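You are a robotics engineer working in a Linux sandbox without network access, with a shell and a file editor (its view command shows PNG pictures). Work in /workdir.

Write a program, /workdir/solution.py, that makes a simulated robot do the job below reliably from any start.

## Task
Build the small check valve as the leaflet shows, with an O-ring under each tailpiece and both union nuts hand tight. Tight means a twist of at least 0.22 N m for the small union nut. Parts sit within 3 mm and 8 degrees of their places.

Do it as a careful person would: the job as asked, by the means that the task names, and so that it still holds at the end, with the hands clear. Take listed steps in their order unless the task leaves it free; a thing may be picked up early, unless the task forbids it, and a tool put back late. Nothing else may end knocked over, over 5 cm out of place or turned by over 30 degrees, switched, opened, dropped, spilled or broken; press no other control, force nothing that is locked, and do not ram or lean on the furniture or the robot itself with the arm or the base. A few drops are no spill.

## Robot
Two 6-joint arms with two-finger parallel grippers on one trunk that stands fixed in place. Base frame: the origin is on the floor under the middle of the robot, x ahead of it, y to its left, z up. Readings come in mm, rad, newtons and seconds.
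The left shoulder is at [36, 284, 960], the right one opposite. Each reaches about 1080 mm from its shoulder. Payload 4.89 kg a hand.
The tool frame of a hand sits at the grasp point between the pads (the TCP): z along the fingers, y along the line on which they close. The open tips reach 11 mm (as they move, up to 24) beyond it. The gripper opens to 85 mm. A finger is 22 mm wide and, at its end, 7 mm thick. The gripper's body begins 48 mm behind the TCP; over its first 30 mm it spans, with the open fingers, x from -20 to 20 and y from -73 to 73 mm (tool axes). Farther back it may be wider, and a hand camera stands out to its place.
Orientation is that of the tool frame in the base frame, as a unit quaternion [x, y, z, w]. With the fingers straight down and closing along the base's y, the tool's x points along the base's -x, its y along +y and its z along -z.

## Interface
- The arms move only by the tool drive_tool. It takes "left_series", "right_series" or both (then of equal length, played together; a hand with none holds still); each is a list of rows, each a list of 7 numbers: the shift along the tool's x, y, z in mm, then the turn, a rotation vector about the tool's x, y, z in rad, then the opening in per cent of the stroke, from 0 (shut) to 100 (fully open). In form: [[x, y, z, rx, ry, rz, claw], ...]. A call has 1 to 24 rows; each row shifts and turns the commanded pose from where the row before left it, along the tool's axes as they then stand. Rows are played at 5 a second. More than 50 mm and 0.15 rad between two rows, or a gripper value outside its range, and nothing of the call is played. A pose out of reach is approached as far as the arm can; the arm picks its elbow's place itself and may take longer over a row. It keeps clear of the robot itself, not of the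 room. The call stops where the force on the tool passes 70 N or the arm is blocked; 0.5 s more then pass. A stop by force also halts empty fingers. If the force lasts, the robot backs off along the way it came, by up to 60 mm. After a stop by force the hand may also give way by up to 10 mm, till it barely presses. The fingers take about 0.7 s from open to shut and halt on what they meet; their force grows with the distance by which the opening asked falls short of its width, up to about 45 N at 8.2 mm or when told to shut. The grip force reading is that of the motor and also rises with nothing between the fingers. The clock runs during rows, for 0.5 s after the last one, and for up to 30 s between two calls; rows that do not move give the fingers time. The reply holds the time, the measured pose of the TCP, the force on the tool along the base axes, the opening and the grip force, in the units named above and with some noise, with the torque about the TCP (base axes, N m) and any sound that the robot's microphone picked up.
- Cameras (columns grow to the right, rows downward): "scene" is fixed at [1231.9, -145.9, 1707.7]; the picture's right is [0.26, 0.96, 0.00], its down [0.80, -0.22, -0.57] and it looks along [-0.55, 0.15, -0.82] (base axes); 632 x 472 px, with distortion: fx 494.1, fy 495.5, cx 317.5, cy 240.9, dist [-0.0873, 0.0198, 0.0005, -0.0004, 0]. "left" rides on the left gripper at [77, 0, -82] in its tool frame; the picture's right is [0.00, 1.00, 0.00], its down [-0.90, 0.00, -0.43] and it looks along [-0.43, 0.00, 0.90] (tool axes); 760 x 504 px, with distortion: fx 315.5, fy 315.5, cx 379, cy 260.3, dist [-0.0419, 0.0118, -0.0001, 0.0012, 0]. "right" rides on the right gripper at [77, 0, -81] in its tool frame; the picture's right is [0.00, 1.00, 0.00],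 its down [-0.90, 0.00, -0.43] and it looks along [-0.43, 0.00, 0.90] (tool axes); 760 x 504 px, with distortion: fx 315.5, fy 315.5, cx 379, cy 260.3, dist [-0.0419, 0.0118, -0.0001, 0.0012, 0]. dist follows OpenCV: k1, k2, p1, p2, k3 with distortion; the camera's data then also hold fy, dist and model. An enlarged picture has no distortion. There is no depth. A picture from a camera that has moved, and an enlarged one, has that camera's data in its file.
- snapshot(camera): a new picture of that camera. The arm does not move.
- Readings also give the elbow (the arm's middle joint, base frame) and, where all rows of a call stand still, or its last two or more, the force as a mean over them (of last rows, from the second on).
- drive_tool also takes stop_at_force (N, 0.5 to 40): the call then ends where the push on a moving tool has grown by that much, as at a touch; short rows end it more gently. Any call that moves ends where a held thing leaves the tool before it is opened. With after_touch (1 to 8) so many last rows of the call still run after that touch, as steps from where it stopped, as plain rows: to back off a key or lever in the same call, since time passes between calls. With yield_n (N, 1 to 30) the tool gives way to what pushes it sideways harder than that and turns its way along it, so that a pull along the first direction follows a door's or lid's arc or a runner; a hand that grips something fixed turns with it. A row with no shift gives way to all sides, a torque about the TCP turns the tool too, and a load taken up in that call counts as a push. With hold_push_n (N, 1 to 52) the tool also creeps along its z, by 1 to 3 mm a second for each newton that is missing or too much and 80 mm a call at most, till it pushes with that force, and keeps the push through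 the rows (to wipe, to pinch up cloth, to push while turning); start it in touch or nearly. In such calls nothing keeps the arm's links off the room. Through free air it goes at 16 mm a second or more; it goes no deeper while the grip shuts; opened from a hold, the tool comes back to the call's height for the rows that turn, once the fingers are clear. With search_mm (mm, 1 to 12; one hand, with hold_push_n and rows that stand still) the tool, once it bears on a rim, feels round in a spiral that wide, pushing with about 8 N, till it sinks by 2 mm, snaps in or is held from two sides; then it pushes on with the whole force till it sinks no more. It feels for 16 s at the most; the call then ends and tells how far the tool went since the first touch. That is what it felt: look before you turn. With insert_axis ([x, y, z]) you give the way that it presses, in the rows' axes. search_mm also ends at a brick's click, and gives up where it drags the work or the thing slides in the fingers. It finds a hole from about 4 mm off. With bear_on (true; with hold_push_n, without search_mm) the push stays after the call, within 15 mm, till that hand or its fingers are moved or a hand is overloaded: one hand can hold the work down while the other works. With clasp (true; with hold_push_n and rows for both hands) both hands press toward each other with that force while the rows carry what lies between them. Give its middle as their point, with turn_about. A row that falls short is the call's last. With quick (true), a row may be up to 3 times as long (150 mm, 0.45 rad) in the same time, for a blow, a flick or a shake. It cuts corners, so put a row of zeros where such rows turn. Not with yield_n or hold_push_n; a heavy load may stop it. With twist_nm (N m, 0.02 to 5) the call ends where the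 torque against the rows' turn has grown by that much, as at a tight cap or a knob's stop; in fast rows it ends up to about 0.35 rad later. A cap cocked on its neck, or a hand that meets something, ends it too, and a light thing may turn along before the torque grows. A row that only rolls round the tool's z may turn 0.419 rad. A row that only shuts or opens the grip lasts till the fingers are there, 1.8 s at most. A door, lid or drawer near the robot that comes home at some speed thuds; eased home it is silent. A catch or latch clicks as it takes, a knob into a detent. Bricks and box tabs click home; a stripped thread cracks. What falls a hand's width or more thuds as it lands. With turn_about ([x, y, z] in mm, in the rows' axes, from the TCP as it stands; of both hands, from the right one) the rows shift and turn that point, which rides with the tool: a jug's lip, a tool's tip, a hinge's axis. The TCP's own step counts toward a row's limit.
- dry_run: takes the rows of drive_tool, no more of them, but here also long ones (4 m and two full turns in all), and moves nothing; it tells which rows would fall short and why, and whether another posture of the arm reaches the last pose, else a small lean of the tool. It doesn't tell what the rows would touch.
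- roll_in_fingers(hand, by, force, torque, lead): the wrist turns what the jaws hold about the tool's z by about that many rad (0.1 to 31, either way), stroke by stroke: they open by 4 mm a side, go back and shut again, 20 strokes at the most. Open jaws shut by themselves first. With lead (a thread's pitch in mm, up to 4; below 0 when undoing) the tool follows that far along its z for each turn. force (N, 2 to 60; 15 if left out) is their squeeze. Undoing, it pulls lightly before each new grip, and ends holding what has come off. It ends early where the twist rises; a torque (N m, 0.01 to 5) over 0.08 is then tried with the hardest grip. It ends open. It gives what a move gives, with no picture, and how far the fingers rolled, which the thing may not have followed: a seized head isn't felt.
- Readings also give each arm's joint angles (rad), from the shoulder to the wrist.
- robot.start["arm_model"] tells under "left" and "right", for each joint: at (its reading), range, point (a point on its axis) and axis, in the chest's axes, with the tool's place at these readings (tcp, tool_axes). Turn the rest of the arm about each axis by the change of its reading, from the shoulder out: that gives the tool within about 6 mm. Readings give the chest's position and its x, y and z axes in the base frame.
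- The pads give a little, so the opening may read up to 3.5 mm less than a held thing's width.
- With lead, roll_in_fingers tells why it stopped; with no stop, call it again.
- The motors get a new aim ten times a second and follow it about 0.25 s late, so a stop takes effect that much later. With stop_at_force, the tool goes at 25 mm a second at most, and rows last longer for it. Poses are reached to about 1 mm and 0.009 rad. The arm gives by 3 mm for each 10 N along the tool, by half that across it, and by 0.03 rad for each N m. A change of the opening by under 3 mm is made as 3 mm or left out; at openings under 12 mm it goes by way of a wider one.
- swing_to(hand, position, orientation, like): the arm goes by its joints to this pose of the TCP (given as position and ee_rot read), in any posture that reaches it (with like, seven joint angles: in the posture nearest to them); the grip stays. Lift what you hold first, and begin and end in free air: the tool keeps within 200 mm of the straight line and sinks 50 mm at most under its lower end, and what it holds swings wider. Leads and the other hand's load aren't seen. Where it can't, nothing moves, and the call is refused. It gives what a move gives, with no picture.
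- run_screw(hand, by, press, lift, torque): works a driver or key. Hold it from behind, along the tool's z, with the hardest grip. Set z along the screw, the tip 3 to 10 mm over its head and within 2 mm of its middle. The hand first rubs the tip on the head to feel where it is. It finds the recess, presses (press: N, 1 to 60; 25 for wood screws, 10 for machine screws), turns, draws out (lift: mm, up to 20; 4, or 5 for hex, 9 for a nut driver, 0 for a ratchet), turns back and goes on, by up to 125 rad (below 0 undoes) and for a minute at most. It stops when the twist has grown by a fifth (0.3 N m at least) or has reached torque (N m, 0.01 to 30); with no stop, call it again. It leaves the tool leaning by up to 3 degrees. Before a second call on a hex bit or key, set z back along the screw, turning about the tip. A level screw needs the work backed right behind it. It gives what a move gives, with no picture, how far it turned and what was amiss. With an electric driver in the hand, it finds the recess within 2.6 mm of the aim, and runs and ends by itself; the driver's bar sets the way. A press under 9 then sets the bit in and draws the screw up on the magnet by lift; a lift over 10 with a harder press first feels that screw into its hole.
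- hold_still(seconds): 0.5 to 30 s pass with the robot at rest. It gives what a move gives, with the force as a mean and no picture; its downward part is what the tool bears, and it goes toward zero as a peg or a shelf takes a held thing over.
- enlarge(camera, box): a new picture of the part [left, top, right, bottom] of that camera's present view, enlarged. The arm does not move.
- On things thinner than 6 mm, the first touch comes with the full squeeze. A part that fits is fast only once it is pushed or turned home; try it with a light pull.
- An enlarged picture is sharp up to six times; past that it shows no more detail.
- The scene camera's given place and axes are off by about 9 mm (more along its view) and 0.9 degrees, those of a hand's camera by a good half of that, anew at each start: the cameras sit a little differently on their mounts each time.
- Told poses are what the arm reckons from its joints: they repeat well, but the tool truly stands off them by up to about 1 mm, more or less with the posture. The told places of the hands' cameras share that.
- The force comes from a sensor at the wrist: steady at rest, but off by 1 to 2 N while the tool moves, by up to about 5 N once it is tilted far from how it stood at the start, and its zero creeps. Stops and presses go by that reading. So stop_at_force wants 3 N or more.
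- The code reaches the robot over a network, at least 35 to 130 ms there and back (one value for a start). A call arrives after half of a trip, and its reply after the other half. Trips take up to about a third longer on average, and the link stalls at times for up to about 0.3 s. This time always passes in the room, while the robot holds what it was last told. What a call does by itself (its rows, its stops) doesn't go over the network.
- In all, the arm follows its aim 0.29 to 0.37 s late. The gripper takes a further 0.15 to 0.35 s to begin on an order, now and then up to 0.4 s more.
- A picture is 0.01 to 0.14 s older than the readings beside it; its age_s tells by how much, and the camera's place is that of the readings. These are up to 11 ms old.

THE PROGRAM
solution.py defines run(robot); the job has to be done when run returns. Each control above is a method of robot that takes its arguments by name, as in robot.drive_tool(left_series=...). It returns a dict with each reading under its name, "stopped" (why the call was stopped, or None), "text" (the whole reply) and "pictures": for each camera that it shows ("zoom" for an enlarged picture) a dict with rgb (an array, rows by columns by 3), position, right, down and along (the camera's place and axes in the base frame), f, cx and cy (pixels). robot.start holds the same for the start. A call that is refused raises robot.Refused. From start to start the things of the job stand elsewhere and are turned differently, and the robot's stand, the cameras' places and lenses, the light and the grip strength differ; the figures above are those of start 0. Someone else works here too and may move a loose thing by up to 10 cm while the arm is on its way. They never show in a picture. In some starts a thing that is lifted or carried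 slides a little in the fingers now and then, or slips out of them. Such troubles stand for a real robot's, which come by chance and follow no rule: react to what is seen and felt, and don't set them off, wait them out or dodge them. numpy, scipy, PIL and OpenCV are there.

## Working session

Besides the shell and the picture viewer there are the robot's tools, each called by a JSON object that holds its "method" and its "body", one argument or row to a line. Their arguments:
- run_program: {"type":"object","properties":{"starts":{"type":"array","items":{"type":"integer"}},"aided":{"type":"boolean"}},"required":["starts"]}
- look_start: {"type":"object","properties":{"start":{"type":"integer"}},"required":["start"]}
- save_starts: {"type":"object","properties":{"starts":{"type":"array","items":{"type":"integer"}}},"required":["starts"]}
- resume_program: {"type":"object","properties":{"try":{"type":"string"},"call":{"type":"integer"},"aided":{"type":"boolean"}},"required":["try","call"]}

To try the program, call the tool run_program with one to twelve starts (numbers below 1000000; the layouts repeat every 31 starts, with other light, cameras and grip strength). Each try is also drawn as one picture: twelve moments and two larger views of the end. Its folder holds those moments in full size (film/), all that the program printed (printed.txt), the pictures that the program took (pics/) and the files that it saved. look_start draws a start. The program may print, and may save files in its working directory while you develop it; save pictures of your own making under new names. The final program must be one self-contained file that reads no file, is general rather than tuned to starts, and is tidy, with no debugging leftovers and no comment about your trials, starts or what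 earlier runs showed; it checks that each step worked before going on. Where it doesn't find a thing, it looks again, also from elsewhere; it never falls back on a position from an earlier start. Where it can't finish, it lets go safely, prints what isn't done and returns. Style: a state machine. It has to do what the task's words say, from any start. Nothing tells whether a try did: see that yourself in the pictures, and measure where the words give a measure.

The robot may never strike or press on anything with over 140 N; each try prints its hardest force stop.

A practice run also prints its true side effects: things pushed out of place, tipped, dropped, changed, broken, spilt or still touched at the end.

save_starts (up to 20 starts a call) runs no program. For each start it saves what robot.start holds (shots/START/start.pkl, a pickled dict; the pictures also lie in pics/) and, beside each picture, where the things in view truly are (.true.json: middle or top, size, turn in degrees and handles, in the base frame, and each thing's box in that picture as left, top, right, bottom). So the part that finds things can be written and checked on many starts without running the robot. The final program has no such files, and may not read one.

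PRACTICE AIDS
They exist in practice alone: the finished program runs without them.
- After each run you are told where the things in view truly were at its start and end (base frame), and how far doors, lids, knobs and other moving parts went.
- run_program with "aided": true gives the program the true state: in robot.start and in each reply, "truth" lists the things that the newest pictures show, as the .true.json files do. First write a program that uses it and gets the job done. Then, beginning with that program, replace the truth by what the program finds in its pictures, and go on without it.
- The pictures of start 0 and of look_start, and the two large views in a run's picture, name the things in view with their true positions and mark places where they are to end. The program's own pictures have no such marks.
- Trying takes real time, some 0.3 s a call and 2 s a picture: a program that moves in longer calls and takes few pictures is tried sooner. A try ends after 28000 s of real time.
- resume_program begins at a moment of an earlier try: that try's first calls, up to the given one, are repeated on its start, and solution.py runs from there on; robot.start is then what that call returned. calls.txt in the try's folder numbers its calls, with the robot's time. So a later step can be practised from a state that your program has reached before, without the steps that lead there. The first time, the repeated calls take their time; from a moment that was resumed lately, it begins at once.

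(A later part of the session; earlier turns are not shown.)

```bash
cd /workdir && ls dev && cat dev/mk.sh && cat dev/p1_geom.py dev/p2_vision.py
```

```text
base.py
cal0.py
e1.py
e10.py
e11.py
e12.py
e13.py
e14.py
e15.py
e16.py
e17.py
e18.py
e19.py
e2.py
e3.py
e4.py
e5.py
e6.py
e7.py
e8.py
e9.py
fit0.py
lib.py
meas1.py
meas2.py
meas3.py
meas4.py
mk.sh
mont.py
mv.sh
p1_geom.py
p2_vision.py
p3_arm.py
p4_bench.py
p5_survey.py
t1.py
t2.py
t3.py
t4.py
t5.py
t6.py
t7.py
t8.py
t_kin.py
xlib.py
#!/bin/bash
cd /workdir; cat dev/p1_geom.py dev/p2_vision.py dev/p3_arm.py dev/p4_bench.py dev/xlib.py "$@" > solution.py; python3 -c "exec(open('solution.py').read())"
import itertools
from dataclasses import dataclass, field

import cv2
import numpy as np
from numpy.lib.stride_tricks import sliding_window_view
from scipy.optimize import least_squares
from scipy.spatial.distance import cdist
from scipy.spatial.transform import Rotation

# ---------------------------------------------------------------- geometry (mm, rad)

UP = np.array([0.0, 0.0, 1.0])
DEG = np.pi / 180


def vec(*values):
    return np.array(values, float)


def first(items):
    return items[0]


def norm(v):
    return np.linalg.norm(v, axis=-1)


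def unit(v):
    v = np.asarray(v, float)
    return v / np.maximum(norm(v), 1e-12)[..., None]


def heading(angle):
    return vec(np.cos(angle), np.sin(angle), 0)


def rot(rotvec):
    return cv2.Rodrigues(np.asarray(rotvec, float))[0]


def rotvec(matrix):
    return Rotation.from_matrix(matrix).as_rotvec()


def angle_between(a, b):
    return np.arctan2(norm(np.cross(a, b)), np.dot(a, b))


def turn_onto(a, b):
    """The smallest rotation that takes direction a to direction b."""
    return rot(unit(np.cross(a, b)) * angle_between(a, b))


def axes_from(z, x=None):
    """Right-handed axes with the given z, and x as near as possible to the given x."""
    z = unit(z)
    if x is None:
        x = vec(1, 0, 0) if abs(z[0]) < 0.9 else vec(0, 1, 0)
    x = unit(x - z * np.dot(x, z))
    return np.column_stack([x, np.cross(z, x), z])


@dataclass
class Pose:
    """A frame: its origin p and its axes R. A round part's z runs from its foot to its head."""
    p: np.ndarray
    R: np.ndarray

    @property
    def z(self):
        return self.R[:, 2]

    def __mul__(self, other):
        return Pose(self.at(other.p), self.R @ other.R)

    def at(self, local):
        return self.p + np.asarray(local, float) @ self.R.T

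    def local(self, points):
        return (np.asarray(points, float) - self.p) @ self.R

    def inverse(self):
        return Pose(-self.p @ self.R, self.R.T)

    def shifted(self, by):
        return Pose(self.p + by, self.R)

    def turned(self, R, about):
        return Pose(about + R @ (self.p - about), R @ self.R)

    def toward(self, other, share):
        return Pose(self.p + share * (other.p - self.p), self.R @ rot(share * rotvec(self.R.T @ other.R)))


def on_axis(point, axis):
    return Pose(np.asarray(point, float), axes_from(axis))


class Chain:
    """Forward and inverse kinematics of one arm, from the robot's own arm model."""
    JOINTS = [0, 1, 3, 4, 5, 6]

    def __init__(self, model, chest):
        self.q0 = np.array(model["at"])[self.JOINTS]
        self.low, self.high = np.array(model["range"])[self.JOINTS].T
        self.points = chest.at(np.array(model["point"])[self.JOINTS])
        self.axes = unit(np.array(model["axis"])[self.JOINTS] @ chest.R.T)
        self.tool = chest * Pose(np.array(model["tcp"]), Rotation.from_matrix(model["tool_axes"]).as_matrix().T)
        self.base = self.points[0]

    def forward(self, q):
        """The tool's pose, and a point on and the direction of each joint's axis."""
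        R, t = np.eye(3), np.zeros(3)
        points, axes = np.empty((6, 3)), np.empty((6, 3))
        for i in range(6):
            points[i], axes[i] = R @ self.points[i] + t, R @ self.axes[i]
            R = R @ rot(self.axes[i] * (q[i] - self.q0[i]))
            t = points[i] - R @ self.points[i]
        return Pose(t, R) * self.tool, points, axes

    def solve(self, pose, q):
        """Joint angles for the pose in the posture of q, well inside the limits, or None."""
        q = np.array(q, float)
        for _ in range(40):
            tool, points, axes = self.forward(q)
            error = np.r_[(pose.p - tool.p) / 300, rotvec(pose.R @ tool.R.T)]
            if norm(error) < 1e-4:
                q[5] = (q[5] + np.pi) % (2 * np.pi) - np.pi
                inside = np.all((q > self.low + 0.03) & (q < self.high - 0.03))
                return q if inside and q[2] > 0.2 and 0.4 < q[4] < np.pi - 0.4 else None
            J = np.c_[np.cross(axes, tool.p - points) / 300, axes].T
            step = J.T @ np.linalg.solve(J @ J.T + 1e-4 * np.eye(6), error)
            q += step * min(1, 0.6 / abs(step).max())
            q[2], q[4] = max(q[2], 0.1), np.clip(q[4], 0.2, np.pi - 0.2)
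        return None

    def seed(self, pose):
        """Elbow-up joint angles from which the search for this pose converges."""
        reach = pose.p - 240 * pose.z - self.base
        swing = np.arctan2(reach[1], reach[0]) * self.axes[0, 2] - np.arcsin(134 / max(norm(reach[:2]), 140))
        return vec(swing, 0.3, 1.4, 1.7 + np.arccos(np.clip(-pose.z[2], -1, 1)), np.pi / 2, 0)

    def reach(self, pose):
        """Joint angles for the pose, or None."""
        return self.solve(pose, self.seed(pose)) if norm(pose.p - 240 * pose.z - self.base) < 930 else None


# ---------------------------------------------------------------- shapes of the parts and the hand

class Shape:
    """A turned part. Each outline lists (radius, height[, fillet]) anticlockwise, from the part's foot.

    A tint is a mix of red, green and blue that is stronger in the part than in whatever lies beside it.
    """

    def __init__(self, colour, *outlines, tint=None):
        self.colour, self.tint, self._sketches = colour, tint, {}
        polygons = [self._rounded(outline) for outline in outlines]
        sides = [np.roll(polygon, -1, 0) - polygon for polygon in polygons]
        normals = [unit(side[:, ::-1] * (1, -1)) for side in sides]
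        self.corners, self.sides, self.after = (np.concatenate(each) for each in (polygons, sides, normals))
        self.before = np.concatenate([np.roll(normal, 1, 0) for normal in normals])
        self.radius, self.height = self.corners.max(0)
        self.middle = vec(0, 0, self.height / 2)
        self.size = np.hypot(2 * self.radius, self.height)
        solid = np.zeros((int(self.height * 10) + 20, int(self.radius * 10) + 10), np.uint8)
        cv2.fillPoly(solid, [np.round((polygon + (0, 1)) * 160).astype(np.int32) for polygon in polygons], 1, shift=4)
        self.solid = cv2.erode(solid, np.ones((5, 5))) > 0
        levels = np.linspace(0.2, self.height - 0.2, int(self.height / 5) + 2)
        radii = [np.nonzero(solid[int(10 * z + 10)])[0].max(initial=0) / 10 for z in levels]
        self.hull = np.array([r * heading(turn) + z * UP for r, z in zip(radii, levels)
                              for turn in np.linspace(0, 2 * np.pi, int(self.radius * 1.3), endpoint=False)])

    @staticmethod
    def _rounded(outline):
        points = []
        for i, (r, z, *fillet) in enumerate(outline):
            corner = vec(r, z)
            back, on = (unit(vec(*outline[j % len(outline)][:2]) - corner) for j in (i - 1, i + 1))
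            arc = np.linspace(0, np.pi / 2, 7)
            points += ([corner + 0.999 * fillet[0] * (back * (1 - np.sin(t)) + on * (1 - np.cos(t))) for t in arc]
                       if fillet else [corner])
        return np.array(points)

    def edges(self, eye, count=48):
        """Points, directions and outward normals of the creases and outlines that the eye sees (part's frame)."""
        turn = (np.arange(count) + 0.5) * 2 * np.pi / count
        outward = eye[0] * np.cos(turn) + eye[1] * np.sin(turn) - self.corners[:, :1]
        upward = eye[2] - self.corners[:, 1:]
        a, b = (n[:, :1] * outward + n[:, 1:] * upward for n in (self.before, self.after))
        sharp = ((self.before * self.after).sum(1) < 0.75)[:, None]
        i, j = np.nonzero(((a * b < 0) | (sharp & (a > 0) & (b > 0))) & (self.corners[:, :1] > 0.1))
        places, turns, ways = [self.corners[i]], [turn[j]], [np.c_[-np.sin(turn[j]), np.cos(turn[j]), 0 * j]]
        outs = [self.before[i] + self.after[i]]
        for k in np.nonzero((norm(self.sides) > 3.2) & (abs(self.after[:, 0]) > 0.9))[0]:
            (r, z), side = self.corners[k], self.sides[k]
            cosine = (r - self.after[k, 1] / self.after[k, 0] * (eye[2] - z)) / max(norm(eye[:2]), 1e-6)
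            if abs(cosine) < 1:
                n = int(norm(side) / 2)
                for g in np.arctan2(eye[1], eye[0]) + np.arccos(cosine) * vec(1, -1):
                    places.append(self.corners[k] + (np.arange(n)[:, None] + 0.5) / n * side)
                    turns.append(np.full(n, g))
                    outs.append(np.tile(self.after[k], (n, 1)))
                    ways.append(np.tile(unit(side[0] * heading(g) + side[1] * UP), (n, 1)))
        places, turns, ways, outs = (np.concatenate(each) for each in (places, turns, ways, outs))
        points, outs = (np.c_[v[:, 0] * np.cos(turns), v[:, 0] * np.sin(turns), v[:, 1]] for v in (places, outs))
        sight = points[:, None] + unit(eye - points)[:, None] * np.arange(0.6, self.size, 0.8)[:, None]
        row = np.clip((sight[..., 2] * 10 + 10.5).astype(int), 0, len(self.solid) - 1)
        column = np.minimum((np.hypot(sight[..., 0], sight[..., 1]) * 10 + 0.5).astype(int), self.solid.shape[1] - 1)
        seen = ~self.solid[row, column].any(1)
        return points[seen], ways[seen], outs[seen]

    def resting_height(self, axis):
        """How high the part's middle lies above the floor when it rests with its axis this way."""
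        return self.radius * norm(axis[:2]) + self.height / 2 * abs(axis[2])

    def sketch(self, eye):
        """The edges as a far eye in about that direction sees them; quick."""
        eye = eye - self.middle
        slant = round(angle_between(eye, UP) / 0.1)
        if slant not in self._sketches:
            far = self.middle + 380 * vec(np.sin(0.1 * slant), 0, np.cos(0.1 * slant))
            edges = np.array(self.edges(far, 36))
            self._sketches[slant] = edges[:, np.linspace(0, edges.shape[1] - 1, min(80, edges.shape[1])).astype(int)]
        return self._sketches[slant] @ rot(UP * np.arctan2(eye[1], eye[0])).T


def band(inner, outer, low, high, fillet=None):
    extra = (fillet,) if fillet else ()
    return [(r, z, *extra) for r, z in ((inner, low), (outer, low), (outer, high), (inner, high))]


BLACK, PURPLE, ORANGE = (-0.58, -0.58, -0.58), (-0.3, -1.0, 0.9), (0.8, -0.6, -0.3)
BODY_OUTSIDE = [(19.8, 0), (19.8, 3), (21, 4.5), (21, 12.5), (19.8, 14), (19.8, 17.5, 0.9), (18.3, 17.5, 0.3),
                (18.3, 22, 0.3), (24, 22, 2), (24, 82, 2), (18.3, 82, 0.3), (18.3, 86.5, 0.3), (19.8, 86.5, 0.9),
                (19.8, 90), (21, 91.5), (21, 99.5), (19.8, 101), (19.8, 104)]
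BODY = Shape("purple", [(10.5, 0), *BODY_OUTSIDE, (15.6, 104), (15.6, 21, 0.3), (14.4, 21, 0.3), (14.4, 22), (10.5, 22)],
             tint=PURPLE)
CAGE = Shape("grey", band(10.45, 13.92, 0, 5.5), band(6.95, 13.92, 24, 27), band(12.05, 13.92, 45, 50))
BALL = Shape("orange", [(0, 0), (11.5, 0, 11.5), (11.5, 23, 11.5), (0, 23)], tint=ORANGE)
SEAL = Shape("black", band(9.46, 13.92, 0, 5.3, 1.3), tint=BLACK)
CARRIER = Shape("white", [(10.55, 0), (14.3, 0), (15.22, 1.3), (15.22, 26.85), (10.55, 26.85)])
O_RING = Shape("black", band(16.7, 19.32, 0, 2.62, 1.31), tint=BLACK)
TAILPIECE = Shape("white", [(10.5, 0), (20, 0), (20, 4.7), (17, 4.7), (17, 27), (13.9, 27), (13.5, 7), (10.5, 7)])
NUT = Shape("white", [(22, 0), (25, 0), (25, 24, 2.4), (17.95, 24), (17.95, 19.2), (22, 19.2)])

CAMERA_AXES = axes_from(vec(-0.43, 0, 0.903), vec(0, 1, 0))
CAMERA_MOUNT = Pose(vec(76.6, 0, -82), CAMERA_AXES)
STROKE = 85.0


def fingertip(width):
    """How far the fingertips reach beyond the TCP at this opening."""
    return np.sqrt(57.1 ** 2 - (width / 2 - 5.5) ** 2) - 33.0


def hand_boxes(width):
    """Lowest and highest corners of boxes round the pads, their backs and links, the palm and the camera."""
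    y, z = width / 2, fingertip(width)
    one = np.array([[(-11, y, z - 38), (11, y + 7.5, z)],
                    [(-8, y + 7, z - 40), (8, y + 13.5, z - 6)],
                    [(-19, y, z - 70), (19, y + 35, z - 38)]])
    other = one.copy()
    other[:, :, 1] = -one[:, ::-1, 1]
    return np.r_[one, other, [[(-20, -73, -100), (20, 73, -48)], [(-38, -38, -150), (38, 38, -94)],
                              [(30, -20, -125), (99, 20, -80)], [(-55, -18, -120), (-30, 18, -83)]]]


# ---------------------------------------------------------------- pictures

WHITE_LEVEL = 170


def has_colour(image, colour):
    """Where a white-balanced image shows this colour."""
    r, g, b = np.moveaxis(image / WHITE_LEVEL, -1, 0)
    tests = {"purple": lambda: (b - g > 0.1 * g + 0.02) & (r > 0.93 * g),
             "orange": lambda: (r > 1.6 * g) & (g > 1.15 * b),
             "white": lambda: (g > 0.42) & (abs(r - b) < 0.2 * g),
             "grey": lambda: (g < 0.62) & (abs(r - b) < 0.13),
             "black": lambda: g < 0.5}
    return tests[colour]()


class View:
    """A hand camera's picture, with the pose and the opening of that hand."""

    def __init__(self, picture, tool, mount, width, white):
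        self.rgb, self.tool, self.width = picture["rgb"], tool, width
        self.camera = tool * mount
        self.focal = vec(picture["f"], picture.get("fy", picture["f"]))
        self.centre = vec(picture["cx"], picture["cy"])
        self.dist = np.array(picture.get("dist", np.zeros(5)), float)
        self.image = cv2.GaussianBlur((self.rgb * (WHITE_LEVEL / white)).astype(np.float32), (0, 0), 0.9)
        self.extent = vec(*self.rgb.shape[1::-1])
        self._orientation = {}

    def project(self, points, camera=None):
        q = (camera or self.camera).local(points)
        x, y = q[..., 0] / q[..., 2], q[..., 1] / q[..., 2]
        k1, k2, p1, p2, k3 = self.dist
        r = x * x + y * y
        gain = 1 + r * (k1 + r * (k2 + r * k3))
        bent = [x * gain + 2 * p1 * x * y + p2 * (r + 2 * x * x), y * gain + p1 * (r + 2 * y * y) + 2 * p2 * x * y]
        return np.stack(bent, -1) * self.focal + self.centre

    def scale(self, point):
        """Pixels per mm at that point."""
        return self.focal[0] / self.camera.local(point)[2]

    def shows(self, points):
        """Which points lie in the picture and not behind a finger."""
        pixels = self.project(points)
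        inside = np.all((pixels > 2) & (pixels < self.extent - 3), -1) & (self.camera.local(points)[..., 2] > 20)
        eye, ends = self.tool.local(self.camera.p), self.tool.local(points)
        for box in hand_boxes(self.width)[:7] + vec(-0.4, 0.4)[:, None]:
            shares = np.sort((box - eye) / (ends - eye + 1e-9)[..., None, :], -2)
            enter, leave = shares[..., 0, :].max(-1), shares[..., 1, :].min(-1)
            inside &= (enter > leave) | (enter > 1)
        return inside

    def colours(self, pixels):
        flat = pixels.reshape(-1, pixels.shape[-2], 2).astype(np.float32)
        found = cv2.remap(self.image, flat[..., 0], flat[..., 1], cv2.INTER_CUBIC, borderMode=cv2.BORDER_REPLICATE)
        return found.reshape(pixels.shape[:-1] + (3,))

    def outline(self, shape, pose, count=48):
        """The part's edges in this picture: points in the part's frame, their pixels and their normals."""
        edges = shape.edges(pose.local(self.camera.p), count)
        shown = self.shows(pose.at(edges[0]))
        points, ways, outs = (each[shown] for each in edges)
        pixels = self.project(pose.at(points))
        along, outward = (self.project(pose.at(points + 0.05 * each)) - pixels for each in (ways, outs))
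        normals = unit(along)[:, ::-1] * (-1, 1)
        return points, pixels, normals * np.where((normals * outward).sum(1) < 0, -1, 1)[:, None]

    def nearest_edges(self, pixels, normals, reach, tint):
        """Offset and strength of the best edge along each normal."""
        steps = np.arange(-np.ceil(reach) - 1, np.ceil(reach) + 1.01, 0.5)
        line = pixels[:, None] + steps[:, None] * normals[:, None]
        along = (normals[:, ::-1] * (-1, 1))[:, None]
        profile = sum(self.colours(line + k * along) for k in (-3, -1.5, 0, 1.5, 3)) / 5
        change = 2 * np.gradient(profile, axis=1)
        slope = np.maximum(-change @ tint, 0) if tint else norm(change)
        peak = (slope[:, 1:-1] >= slope[:, :-2]) & (slope[:, 1:-1] >= slope[:, 2:])
        merit = peak * np.sqrt(slope[:, 1:-1]) * np.exp(-(steps[1:-1] / reach) ** 2)
        best = 1 + merit.argmax(1)
        a, b, c = (slope[np.arange(len(pixels)), best + k] for k in (-1, 0, 1))
        return steps[best] + 0.25 * np.clip((a - c) / np.minimum(a - 2 * b + c, -1e-6), -1, 1), b * peak.any(1)

    def orientation(self, shrink, tint):
        """Edge directions in the shrunk picture, as long as the edge is clear; doubled angles without a tint."""
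        if (shrink, tint) not in self._orientation:
            small = cv2.resize(self.image, None, fx=1 / shrink, fy=1 / shrink, interpolation=cv2.INTER_AREA)
            gx, gy = (cv2.Sobel(small, -1, *order) / 8 for order in ((1, 0), (0, 1)))
            if tint:
                ways = -np.dstack([gx @ tint, gy @ tint]).astype(np.float32)
            else:
                ways = np.dstack([(gx * gx - gy * gy).sum(2), 2 * (gx * gy).sum(2)])
            ways /= norm(ways)[..., None] + (6 if tint else 12)
            self._orientation[shrink, tint] = cv2.GaussianBlur(ways, (0, 0), 0.7)
        return self._orientation[shrink, tint]

    def creases(self):
        """Doubled edge angles, weighted by how far each edge stands out from its surroundings."""
        gx, gy = (cv2.Sobel(self.image, -1, *order) / 8 for order in ((1, 0), (0, 1)))
        doubled = np.dstack([(gx * gx - gy * gy).sum(2), 2 * (gx * gy).sum(2)])
        strength = np.sqrt(norm(doubled))
        return (unit(doubled) * (strength / (cv2.GaussianBlur(strength, (0, 0), 3) + 1))[..., None]).astype(np.float32)


def slide(shape, view, pose, radius, grain=0.5):
    """Moves the pose across the line of sight to where the picture's edges agree best. Gives (merit, pose)."""
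    middle = pose.at(shape.middle)
    points, pixels, normals = view.outline(shape, pose, 36)
    if len(points) < 20:
        return 0.0, pose
    shrink = max(1, round(view.scale(middle) * grain))
    reach = int(radius * view.scale(middle) / shrink) + 1
    field_ = view.orientation(shrink, shape.tint)
    cells = np.round((pixels + 0.5) / shrink - 0.5).astype(int)
    low, high = cells.min(0), cells.max(0)
    stencil = np.zeros((*(high - low + 1)[::-1], 2), np.float32)
    doubled = np.c_[normals[:, 0] ** 2 - normals[:, 1] ** 2, 2 * normals[:, 0] * normals[:, 1]]
    np.add.at(stencil, tuple((cells - low).T[::-1]), (normals if shape.tint else doubled) / len(points))
    window = cv2.warpAffine(field_, np.float32([[1, 0, reach - low[0]], [0, 1, reach - low[1]]]),
                            tuple(int(n) for n in high - low + 1 + 2 * reach), flags=cv2.INTER_NEAREST)
    _, merit, _, spot = cv2.minMaxLoc(cv2.matchTemplate(window, stencil, cv2.TM_CCORR))
    return merit, pose.shifted(view.camera.R[:, :2] @ (vec(*spot) - reach) * shrink / view.scale(middle))


def nudged(pose, shape, x):
    """The pose shifted by x[:3] and tipped about the part's middle, so far that 20 mm away it moves by x[3:]."""
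    return pose.turned(rot(pose.R[:, :2] @ x[3:] / 20), pose.at(shape.middle)).shifted(x[:3])


def fit(shape, views, pose, reaches=(2, 1.2, 0.7, 0.4, 0.3), firmness=(0.03, 0.03)):
    """Draws the part's edges onto those of the pictures. Gives (share of edges found, pose)."""
    share = 0.0
    for reach in reaches:
        slopes, misses, weights = [], [], []
        for view in views:
            points, pixels, normals = view.outline(shape, pose)
            if len(points) < 10:
                continue
            scale = view.scale(pose.at(shape.middle))
            offsets, strengths = view.nearest_edges(pixels, normals, max(2, reach * scale), shape.tint)
            moved = [view.project(nudged(pose, shape, 0.01 * x).at(points)) for x in np.eye(5)]
            slopes.append(((np.array(moved) - pixels) * normals).sum(2).T * 100 / scale)
            misses.append(offsets / scale)
            weights.append(np.clip((strengths - 1) / 4, 0, 1))
        if not slopes:
            return 0.0, pose
        slopes, misses, weights = (np.concatenate(each) for each in (slopes, misses, weights))
        x, spread = np.zeros(5), reach
        for _ in range(8):
            trust = weights / (1 + ((misses - slopes @ x) / spread) ** 2)
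            stiffness = slopes.T @ (trust[:, None] * slopes) + np.diag(np.repeat(firmness, (3, 2)))
            x, spread = np.linalg.solve(stiffness, slopes.T @ (trust * misses)), max(0.25 * reach, 0.6 * spread)
        pose = nudged(pose, shape, x)
        share = np.mean(np.minimum(2 * weights, 1) * (abs(misses - slopes @ x) < 0.25))
    return share, pose


def locate(shape, view, pose, radius, depths=(0,), **options):
    """Looks for the part within radius of the pose, also that much nearer or farther, and fits it."""
    sight = unit(pose.at(shape.middle) - view.camera.p)
    starts = sorted((slide(shape, view, pose.shifted(depth * sight), radius) for depth in depths), key=first)
    return max((fit(shape, [view], start, **options) for _, start in starts[-2:]), key=first)


def triangulate(eyes, points, slack=0.02):
    """The point nearest to all sight lines; along each line its own guess counts a little."""
    holds = [np.eye(3) - (1 - slack) * np.outer(*[unit(point - eye)] * 2) for eye, point in zip(eyes, points)]
    return np.linalg.solve(sum(holds), sum(hold @ point for hold, point in zip(holds, points)))


def find_circles(views, circles, centre, span):
    """The centre, within span, of these level (radius, height) circles. Gives (merit, centre).

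    Clear plastic is full of mirrored edges; only its true creases are whole circles in every picture.
    """
    turn = np.arange(72) * np.pi / 36
    ring = np.c_[np.cos(turn), np.sin(turn), 0 * turn]
    points = np.concatenate([r * ring + z * UP for r, z in circles])
    ways = np.tile(np.cross(UP, ring), (len(circles), 1))
    fields = [view.creases() for view in views]
    span, step = np.asarray(span, float), 0.2
    for _ in range(3):
        offsets = np.array(list(itertools.product(*(step * np.arange(-n, n + 1) for n in np.round(span / step)))))
        merit = np.zeros(len(offsets))
        for view, creases in zip(views, fields):
            shown = view.shows(centre + points)
            if shown.sum() < 20:
                continue
            seen = centre + points[shown]
            pixels = view.project(seen)
            slopes = np.array([view.project(seen + each) - pixels for each in np.eye(3)], np.float32)
            along = unit(view.project(seen + 0.05 * ways[shown]) - pixels)
            doubled = np.c_[along[:, 1] ** 2 - along[:, 0] ** 2, -2 * along[:, 0] * along[:, 1]].astype(np.float32)
            for part in np.array_split(np.arange(len(offsets)), len(offsets) // 5000 + 1):
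                spots = (pixels + np.tensordot(offsets[part], slopes, 1)).astype(np.float32)
                found = cv2.remap(creases, spots[..., 0], spots[..., 1], cv2.INTER_LINEAR)
                merit[part] += np.tensordot(found, doubled, 2) / len(seen) / len(views)
        centre = centre + offsets[merit.argmax()]
        span, step = np.minimum(span, 2 * step), step / 2
    return merit.max(), centre
```

```bash
cd /workdir && cat dev/p3_arm.py dev/p4_bench.py
```

```text
# ---------------------------------------------------------------- one arm

class Setback(Exception):
    """A step did not work out; the job goes on with a fresh look."""


class Arm:
    """Motion, grip and camera of one hand. Both arms share one dict of readings."""

    def __init__(self, robot, side, readings, model):
        self.robot, self.side, self.readings = robot, side, readings
        self.chain = Chain(model, Pose(vec(*readings["chest position"]), np.array(readings["chest axes"]).T))
        self.mount = CAMERA_MOUNT
        self.lens = readings["pictures"][side]
        self.white = np.percentile(self.lens["rgb"].reshape(-1, 3), 85, axis=0)
        self.opening = min(self.width, STROKE)
        self.aim = self.pose
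        self.held = None

    def _read(self, name):
        return np.array(self.readings[f"{self.side}_{name}"], float)

    @property
    def pose(self):
        return Pose(self._read("position"), Rotation.from_quat(self._read("ee_rot")).as_matrix())

    @property
    def q(self):
        return self._read("joint angles")[Chain.JOINTS]

    @property
    def width(self):
        return float(self._read("width"))

    @property
    def squeeze(self):
        return float(self._read("grasp_force"))

    @property
    def force(self):
        return self._read("force")

    @property
    def moment(self):
        return self._read("moment")

    def play(self, steps, **options):
        """Plays (shift, turn) steps in the tool's axes. Gives why the robot stopped, or None."""
        rows = [[*map(float, step), float(np.clip(100 * self.opening / STROKE, 0, 100))] for step in steps]
        for first in range(0, len(rows), 24):
            reply = self.robot.drive_tool(**{f"{self.side}_series": rows[first:first + 24]}, **options)
            self.readings.update(reply)
            if reply["stopped"]:
                self.aim = self.pose
                return reply["stopped"]
        return None

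    def follow(self, poses, speed=150.0, spin=0.6, **options):
        """Goes through the poses at the given mm/s and rad/s."""
        steps, last = [], self.aim
        for pose in poses:
            count = int(max(norm(pose.p - last.p) / speed, norm(rotvec(last.R.T @ pose.R)) / spin) * 5) + 1
            for a, b in itertools.pairwise(last.toward(pose, k / count) for k in range(count + 1)):
                steps.append(np.r_[a.local(b.p), rotvec(a.R.T @ b.R)])
            last = pose
        self.aim = last
        stopped = self.play(steps, **options)
        self.aim = self.aim.toward(self.pose, 1.0 if norm(self.aim.p - self.pose.p) > 1.5 else 0.25)
        return stopped

    def move(self, *poses, speed=150.0, exact=False):
        """A move through free air; an exact one is corrected till the reading agrees."""
        stopped = self.follow(poses, speed)
        if stopped and "left the tool" in stopped:
            stopped = self.follow(poses[-1:], speed)
        for _ in range(4):
            if stopped or norm(self.pose.p - poses[-1].p) < (0.7 if exact else 4):
                break
            stopped = self.follow(poses[-1:], speed)
        if stopped or norm(self.pose.p - poses[-1].p) > 8:
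            raise Setback(f"the {self.side} arm was stopped: {stopped}")

    def swing(self, route):
        """Goes through these sets of joint angles."""
        self.move(*(self.chain.forward(q)[0] for q in joint_steps(route, 0.1)[1:]), speed=240)

    def rest(self, rows=2):
        self.play(np.zeros((rows, 6)))

    def grip(self, opening):
        self.opening = float(np.clip(opening, 0, STROKE))
        self.rest(1)

    def look(self, point=None, radius=None):
        """A picture of all that the camera sees, or an enlarged one of the surroundings of a point."""
        if point is None:
            picture = self.robot.snapshot(camera=self.side)["pictures"][self.side]
        else:
            whole = View(self.lens, self.pose, self.mount, self.width, self.white)
            half = vec(whole.extent[0] / whole.extent[1], 1) * np.clip(1.1 * radius * whole.scale(point), 42, 245)
            low = np.clip(whole.project(point) - half, 0, whole.extent - 2 * half)
            picture = self.robot.enlarge(camera=self.side, box=[*map(float, low), *map(float, low + 2 * half)])
            picture = picture["pictures"]["zoom"]
        axes = Rotation.from_matrix(np.column_stack([picture[k] for k in ("right", "down", "along")])).as_matrix()
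        return View(picture, Pose(self.pose.p, axes @ CAMERA_AXES.T), self.mount, self.width, self.white)

    def aiming(self, point, azimuth, slant, distance, bias=0.0):
        """The tool's pose for a look at the point, slanting down toward azimuth; bias moves it up in the picture."""
        sight, axis = (heading(azimuth) * np.sin(angle) - UP * np.cos(angle) for angle in (slant, slant + bias))
        return Pose(point - distance * sight, axes_from(axis, heading(azimuth + np.pi / 2))) * self.mount.inverse()

    def spheres(self, q):
        """The tool's pose, and spheres (x, y, z, radius) round the arm from the elbow to the flange."""
        tool, points, _ = self.chain.forward(q)
        centres = np.r_[np.linspace(points[2], points[3], 7), [points[4], tool.at((0, 0, -242)), points[5]]]
        return tool, np.c_[centres, [66, 50, 50, 50, 50, 50, 62, 62, 62, 48]]


def joint_steps(route, step):
    legs = [np.linspace(a, b, int(abs(b - a).max() / step) + 2)[1:] for a, b in itertools.pairwise(route)]
    return np.concatenate([route[:1], *legs])


def tool_down(point, yaw=0.0):
    """The tool pointing down; at yaw 0 the camera is on the robot's side and the fingers close along y."""
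    return Pose(np.asarray(point, float), axes_from(-UP, -heading(yaw)))


# ---------------------------------------------------------------- the bench, and ways through the air above it

BOARD_HALF, MAT_HALF = vec(280, 95), vec(60, 75)
BOARD_THICKNESS, MAT_THICKNESS, STAND_HEIGHT = 10.0, 1.4, 9.0
HAND_SPHERES = np.array([(0, -40, -10, 30), (0, 40, -10, 30), (0, -40, -65, 42), (0, 40, -65, 42),
                         (78, 0, -97, 34), (0, 0, -110, 58)], float)
BOX_CORNERS = np.array(list(itertools.product((0, 1), repeat=3)))


def box_gap(boxes, points):
    """Each point's distance from the nearest box; negative inside."""
    beyond = np.maximum(boxes[:, 0] - points[:, None], points[:, None] - boxes[:, 1])
    return (norm(np.maximum(beyond, 0)) + np.minimum(beyond.max(-1), 0)).min(1)


def hand_gap(tool, width, spheres):
    """How far the hand stays from these spheres, up to 40 mm."""
    local = tool.local(spheres[:, :3])
    near = (abs(local - (22, 0, -62)) - spheres[:, 3:] < (117, 118, 128)).all(1)
    return (box_gap(hand_boxes(width), local[near]) - spheres[near, 3]).min(initial=40)


def sphere_gap(these, those):
    return (cdist(these[:, :3], those[:, :3]) - these[:, 3:] - those[:, 3]).min(initial=40)


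def dots(points):
    return np.c_[points, np.zeros(len(points))]


class Bench:
    """What is known of the work place: the board, the parts on and beside it, and the rest of the clutter."""
    LEAFLET_SIDE = np.array([[(-430, 310, -50), (900, 900, 280)]], float)

    def __init__(self, board, arms):
        self.board, self.arms = board, arms
        self.things = []
        self.clutter = self.board.at(np.mgrid[-330:400:25, -150:300:25, 115:116].reshape(3, -1).T)

    def floor(self, points, margin=0.0):
        """Height of the mat, the board or the table under the points."""
        across = abs(self.board.local(points)[..., :2]) - margin
        on_mat, on_board = (across < MAT_HALF).all(-1), (across < BOARD_HALF).all(-1)
        return self.board.p[2] + MAT_THICKNESS * on_mat - BOARD_THICKNESS * ~on_board

    def headroom(self, points):
        return (points[:, 2] - self.floor(points, 2)).min()

    def hand_headroom(self, tool, width):
        return self.headroom(tool.at(hand_boxes(width)[:, BOX_CORNERS, (0, 1, 2)].reshape(-1, 3)))

    def points(self, without=None):
        return np.concatenate([self.clutter] + [thing.points for thing in self.things if thing is not without])

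    def obstacles(self, arm, without=None):
        """All that this arm has to keep clear of, as spheres."""
        other = next(each for each in self.arms if each is not arm)
        tool, links = other.spheres(other.q)
        load = tool.at(other.held.points) if other.held else np.zeros((0, 3))
        hand = np.c_[tool.at(HAND_SPHERES[:, :3]), HAND_SPHERES[:, 3]]
        return np.concatenate([dots(self.points(without)), links, hand, dots(load)])

    def room(self, arm, q, obstacles):
        """How far the arm, its hand and its load stay from everything at these joint angles, up to 40 mm."""
        tool, links = arm.spheres(q)
        whole = np.r_[links, np.c_[tool.at(HAND_SPHERES[:, :3]), HAND_SPHERES[:, 3]]]
        gaps = [hand_gap(tool, arm.opening, obstacles), self.hand_headroom(tool, arm.opening),
                sphere_gap(links, obstacles), self.headroom(links[:, :3] - links[:, 3:] * UP),
                (box_gap(self.LEAFLET_SIDE, self.board.local(whole[:, :3])) - whole[:, 3]).min()]
        if arm.held:
            load = tool.at(arm.held.points[::3])
            near = norm(obstacles[:, :3] - load.mean(0)) - obstacles[:, 3] < 130
            gaps += [self.headroom(load), sphere_gap(dots(load), obstacles[near])]
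        return min(gaps)

    def travel(self, arm, pose, q=None):
        """Swings the arm to the pose, lifting it from the shoulder as far as the way needs."""
        start, goal = arm.q, arm.chain.reach(pose) if q is None else q
        if goal is None:
            raise Setback(f"the {arm.side} arm cannot reach {pose.p.round()}")
        obstacles = self.obstacles(arm)
        wanted = min(20, self.room(arm, start, obstacles) - 2, self.room(arm, goal, obstacles) - 2)
        best = (-np.inf, None)
        for lifts in sorted(itertools.product((0, 0.05, 0.1, 0.2, 0.35), repeat=2), key=sum):
            route = [start] + [end - (0, lift, 0, 0, 0, 0) for end, lift in zip((start, goal), lifts) if lift] + [goal]
            least = wanted
            for step in joint_steps(route, 0.04):
                least = min(least, self.room(arm, step, obstacles))
                if least <= best[0]:
                    break
            best = max(best, (least, route), key=first)
            if best[0] >= wanted:
                break
        if best[0] < min(wanted, 3):
            raise Setback(f"the {arm.side} arm has no free way to {pose.p.round()}")
        arm.swing(best[1])

    def viewpoint(self, arm, point, azimuths, slant, distance, bias=0.0, target=None):
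        """Moves the camera to a free place that sees the point, as near as may be to the first wish.

        Gives the azimuth taken, or None if there is no such place.
        """
        obstacles, hiding = self.obstacles(arm), self.points(target) - point
        choices = itertools.product(enumerate(azimuths), (0, -12, 12, 25, 37), (1, 1.3))
        for (_, azimuth), more, farther in sorted(choices, key=lambda c: c[0][0] + abs(c[1]) / 2 + 20 * c[2]):
            pose = arm.aiming(point, azimuth, slant + more * DEG, distance * farther, bias)
            along = hiding @ unit((pose * arm.mount).p - point)
            if target and np.any((along > 25) & (norm(hiding) ** 2 - along ** 2 < 15 ** 2)):
                continue
            q = arm.chain.reach(pose)
            if q is not None and self.room(arm, q, obstacles) > 14:
                self.travel(arm, pose, q)
                arm.rest(1)
                return azimuth
        return None

    def park(self, arm):
        """Takes the arm up and out to its own side."""
        goal = vec(0.45, -0.05, 1.4, 1.6, np.pi / 2, 0)
        goal[0] *= np.sign(arm.chain.base[1]) * arm.chain.axes[0, 2]
        if abs(arm.q - goal).max() > 0.1:
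            self.travel(arm, arm.chain.forward(goal)[0], goal)


def round_about(azimuth, step=20 * DEG, count=9):
    """Azimuths in the order of their distance from the given one."""
    return [azimuth + step * k for k in sorted(range(1 - count, count + 1), key=abs)]


def find_board(views):
    """The plywood board's top face, known by its colour round the dark mat. Gives (merit, pose)."""
    grid = np.dstack(np.meshgrid(np.arange(200, 1300, 4.0), np.arange(-500, 500, 4.0)))
    around = np.dstack(np.meshgrid(np.arange(-80, 81), np.arange(-45, 46))) * 4.0
    found = []
    for height in range(730, 820, 10):
        points = np.dstack([grid, np.full(grid.shape[:2], height)])
        wood = np.zeros(grid.shape[:2], np.float32)
        for view in views:
            red, green, blue = np.moveaxis(view.colours(view.project(points)), -1, 0)
            warm = np.clip(((np.minimum(red, 1.3 * green) - blue) / (red + blue + 20) - 0.15) * 12, -1, 1)
            wood += warm * view.shows(points) / len(views)
        for yaw in np.arange(-20, 21, 2) * DEG:
            local = abs(around @ rot(UP * yaw)[:2, :2])
            board, mat, border = ((local < half).all(-1) for half in (BOARD_HALF, MAT_HALF, BOARD_HALF + 30))
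            stencil = ((2.0 * (board & ~mat) - border) / border.sum()).astype(np.float32)
            _, merit, _, (column, row) = cv2.minMaxLoc(cv2.matchTemplate(wood, stencil, cv2.TM_CCORR))
            found.append((merit, Pose(points[row + 45, column + 80], rot(UP * yaw))))
    return max(found, key=first)
```

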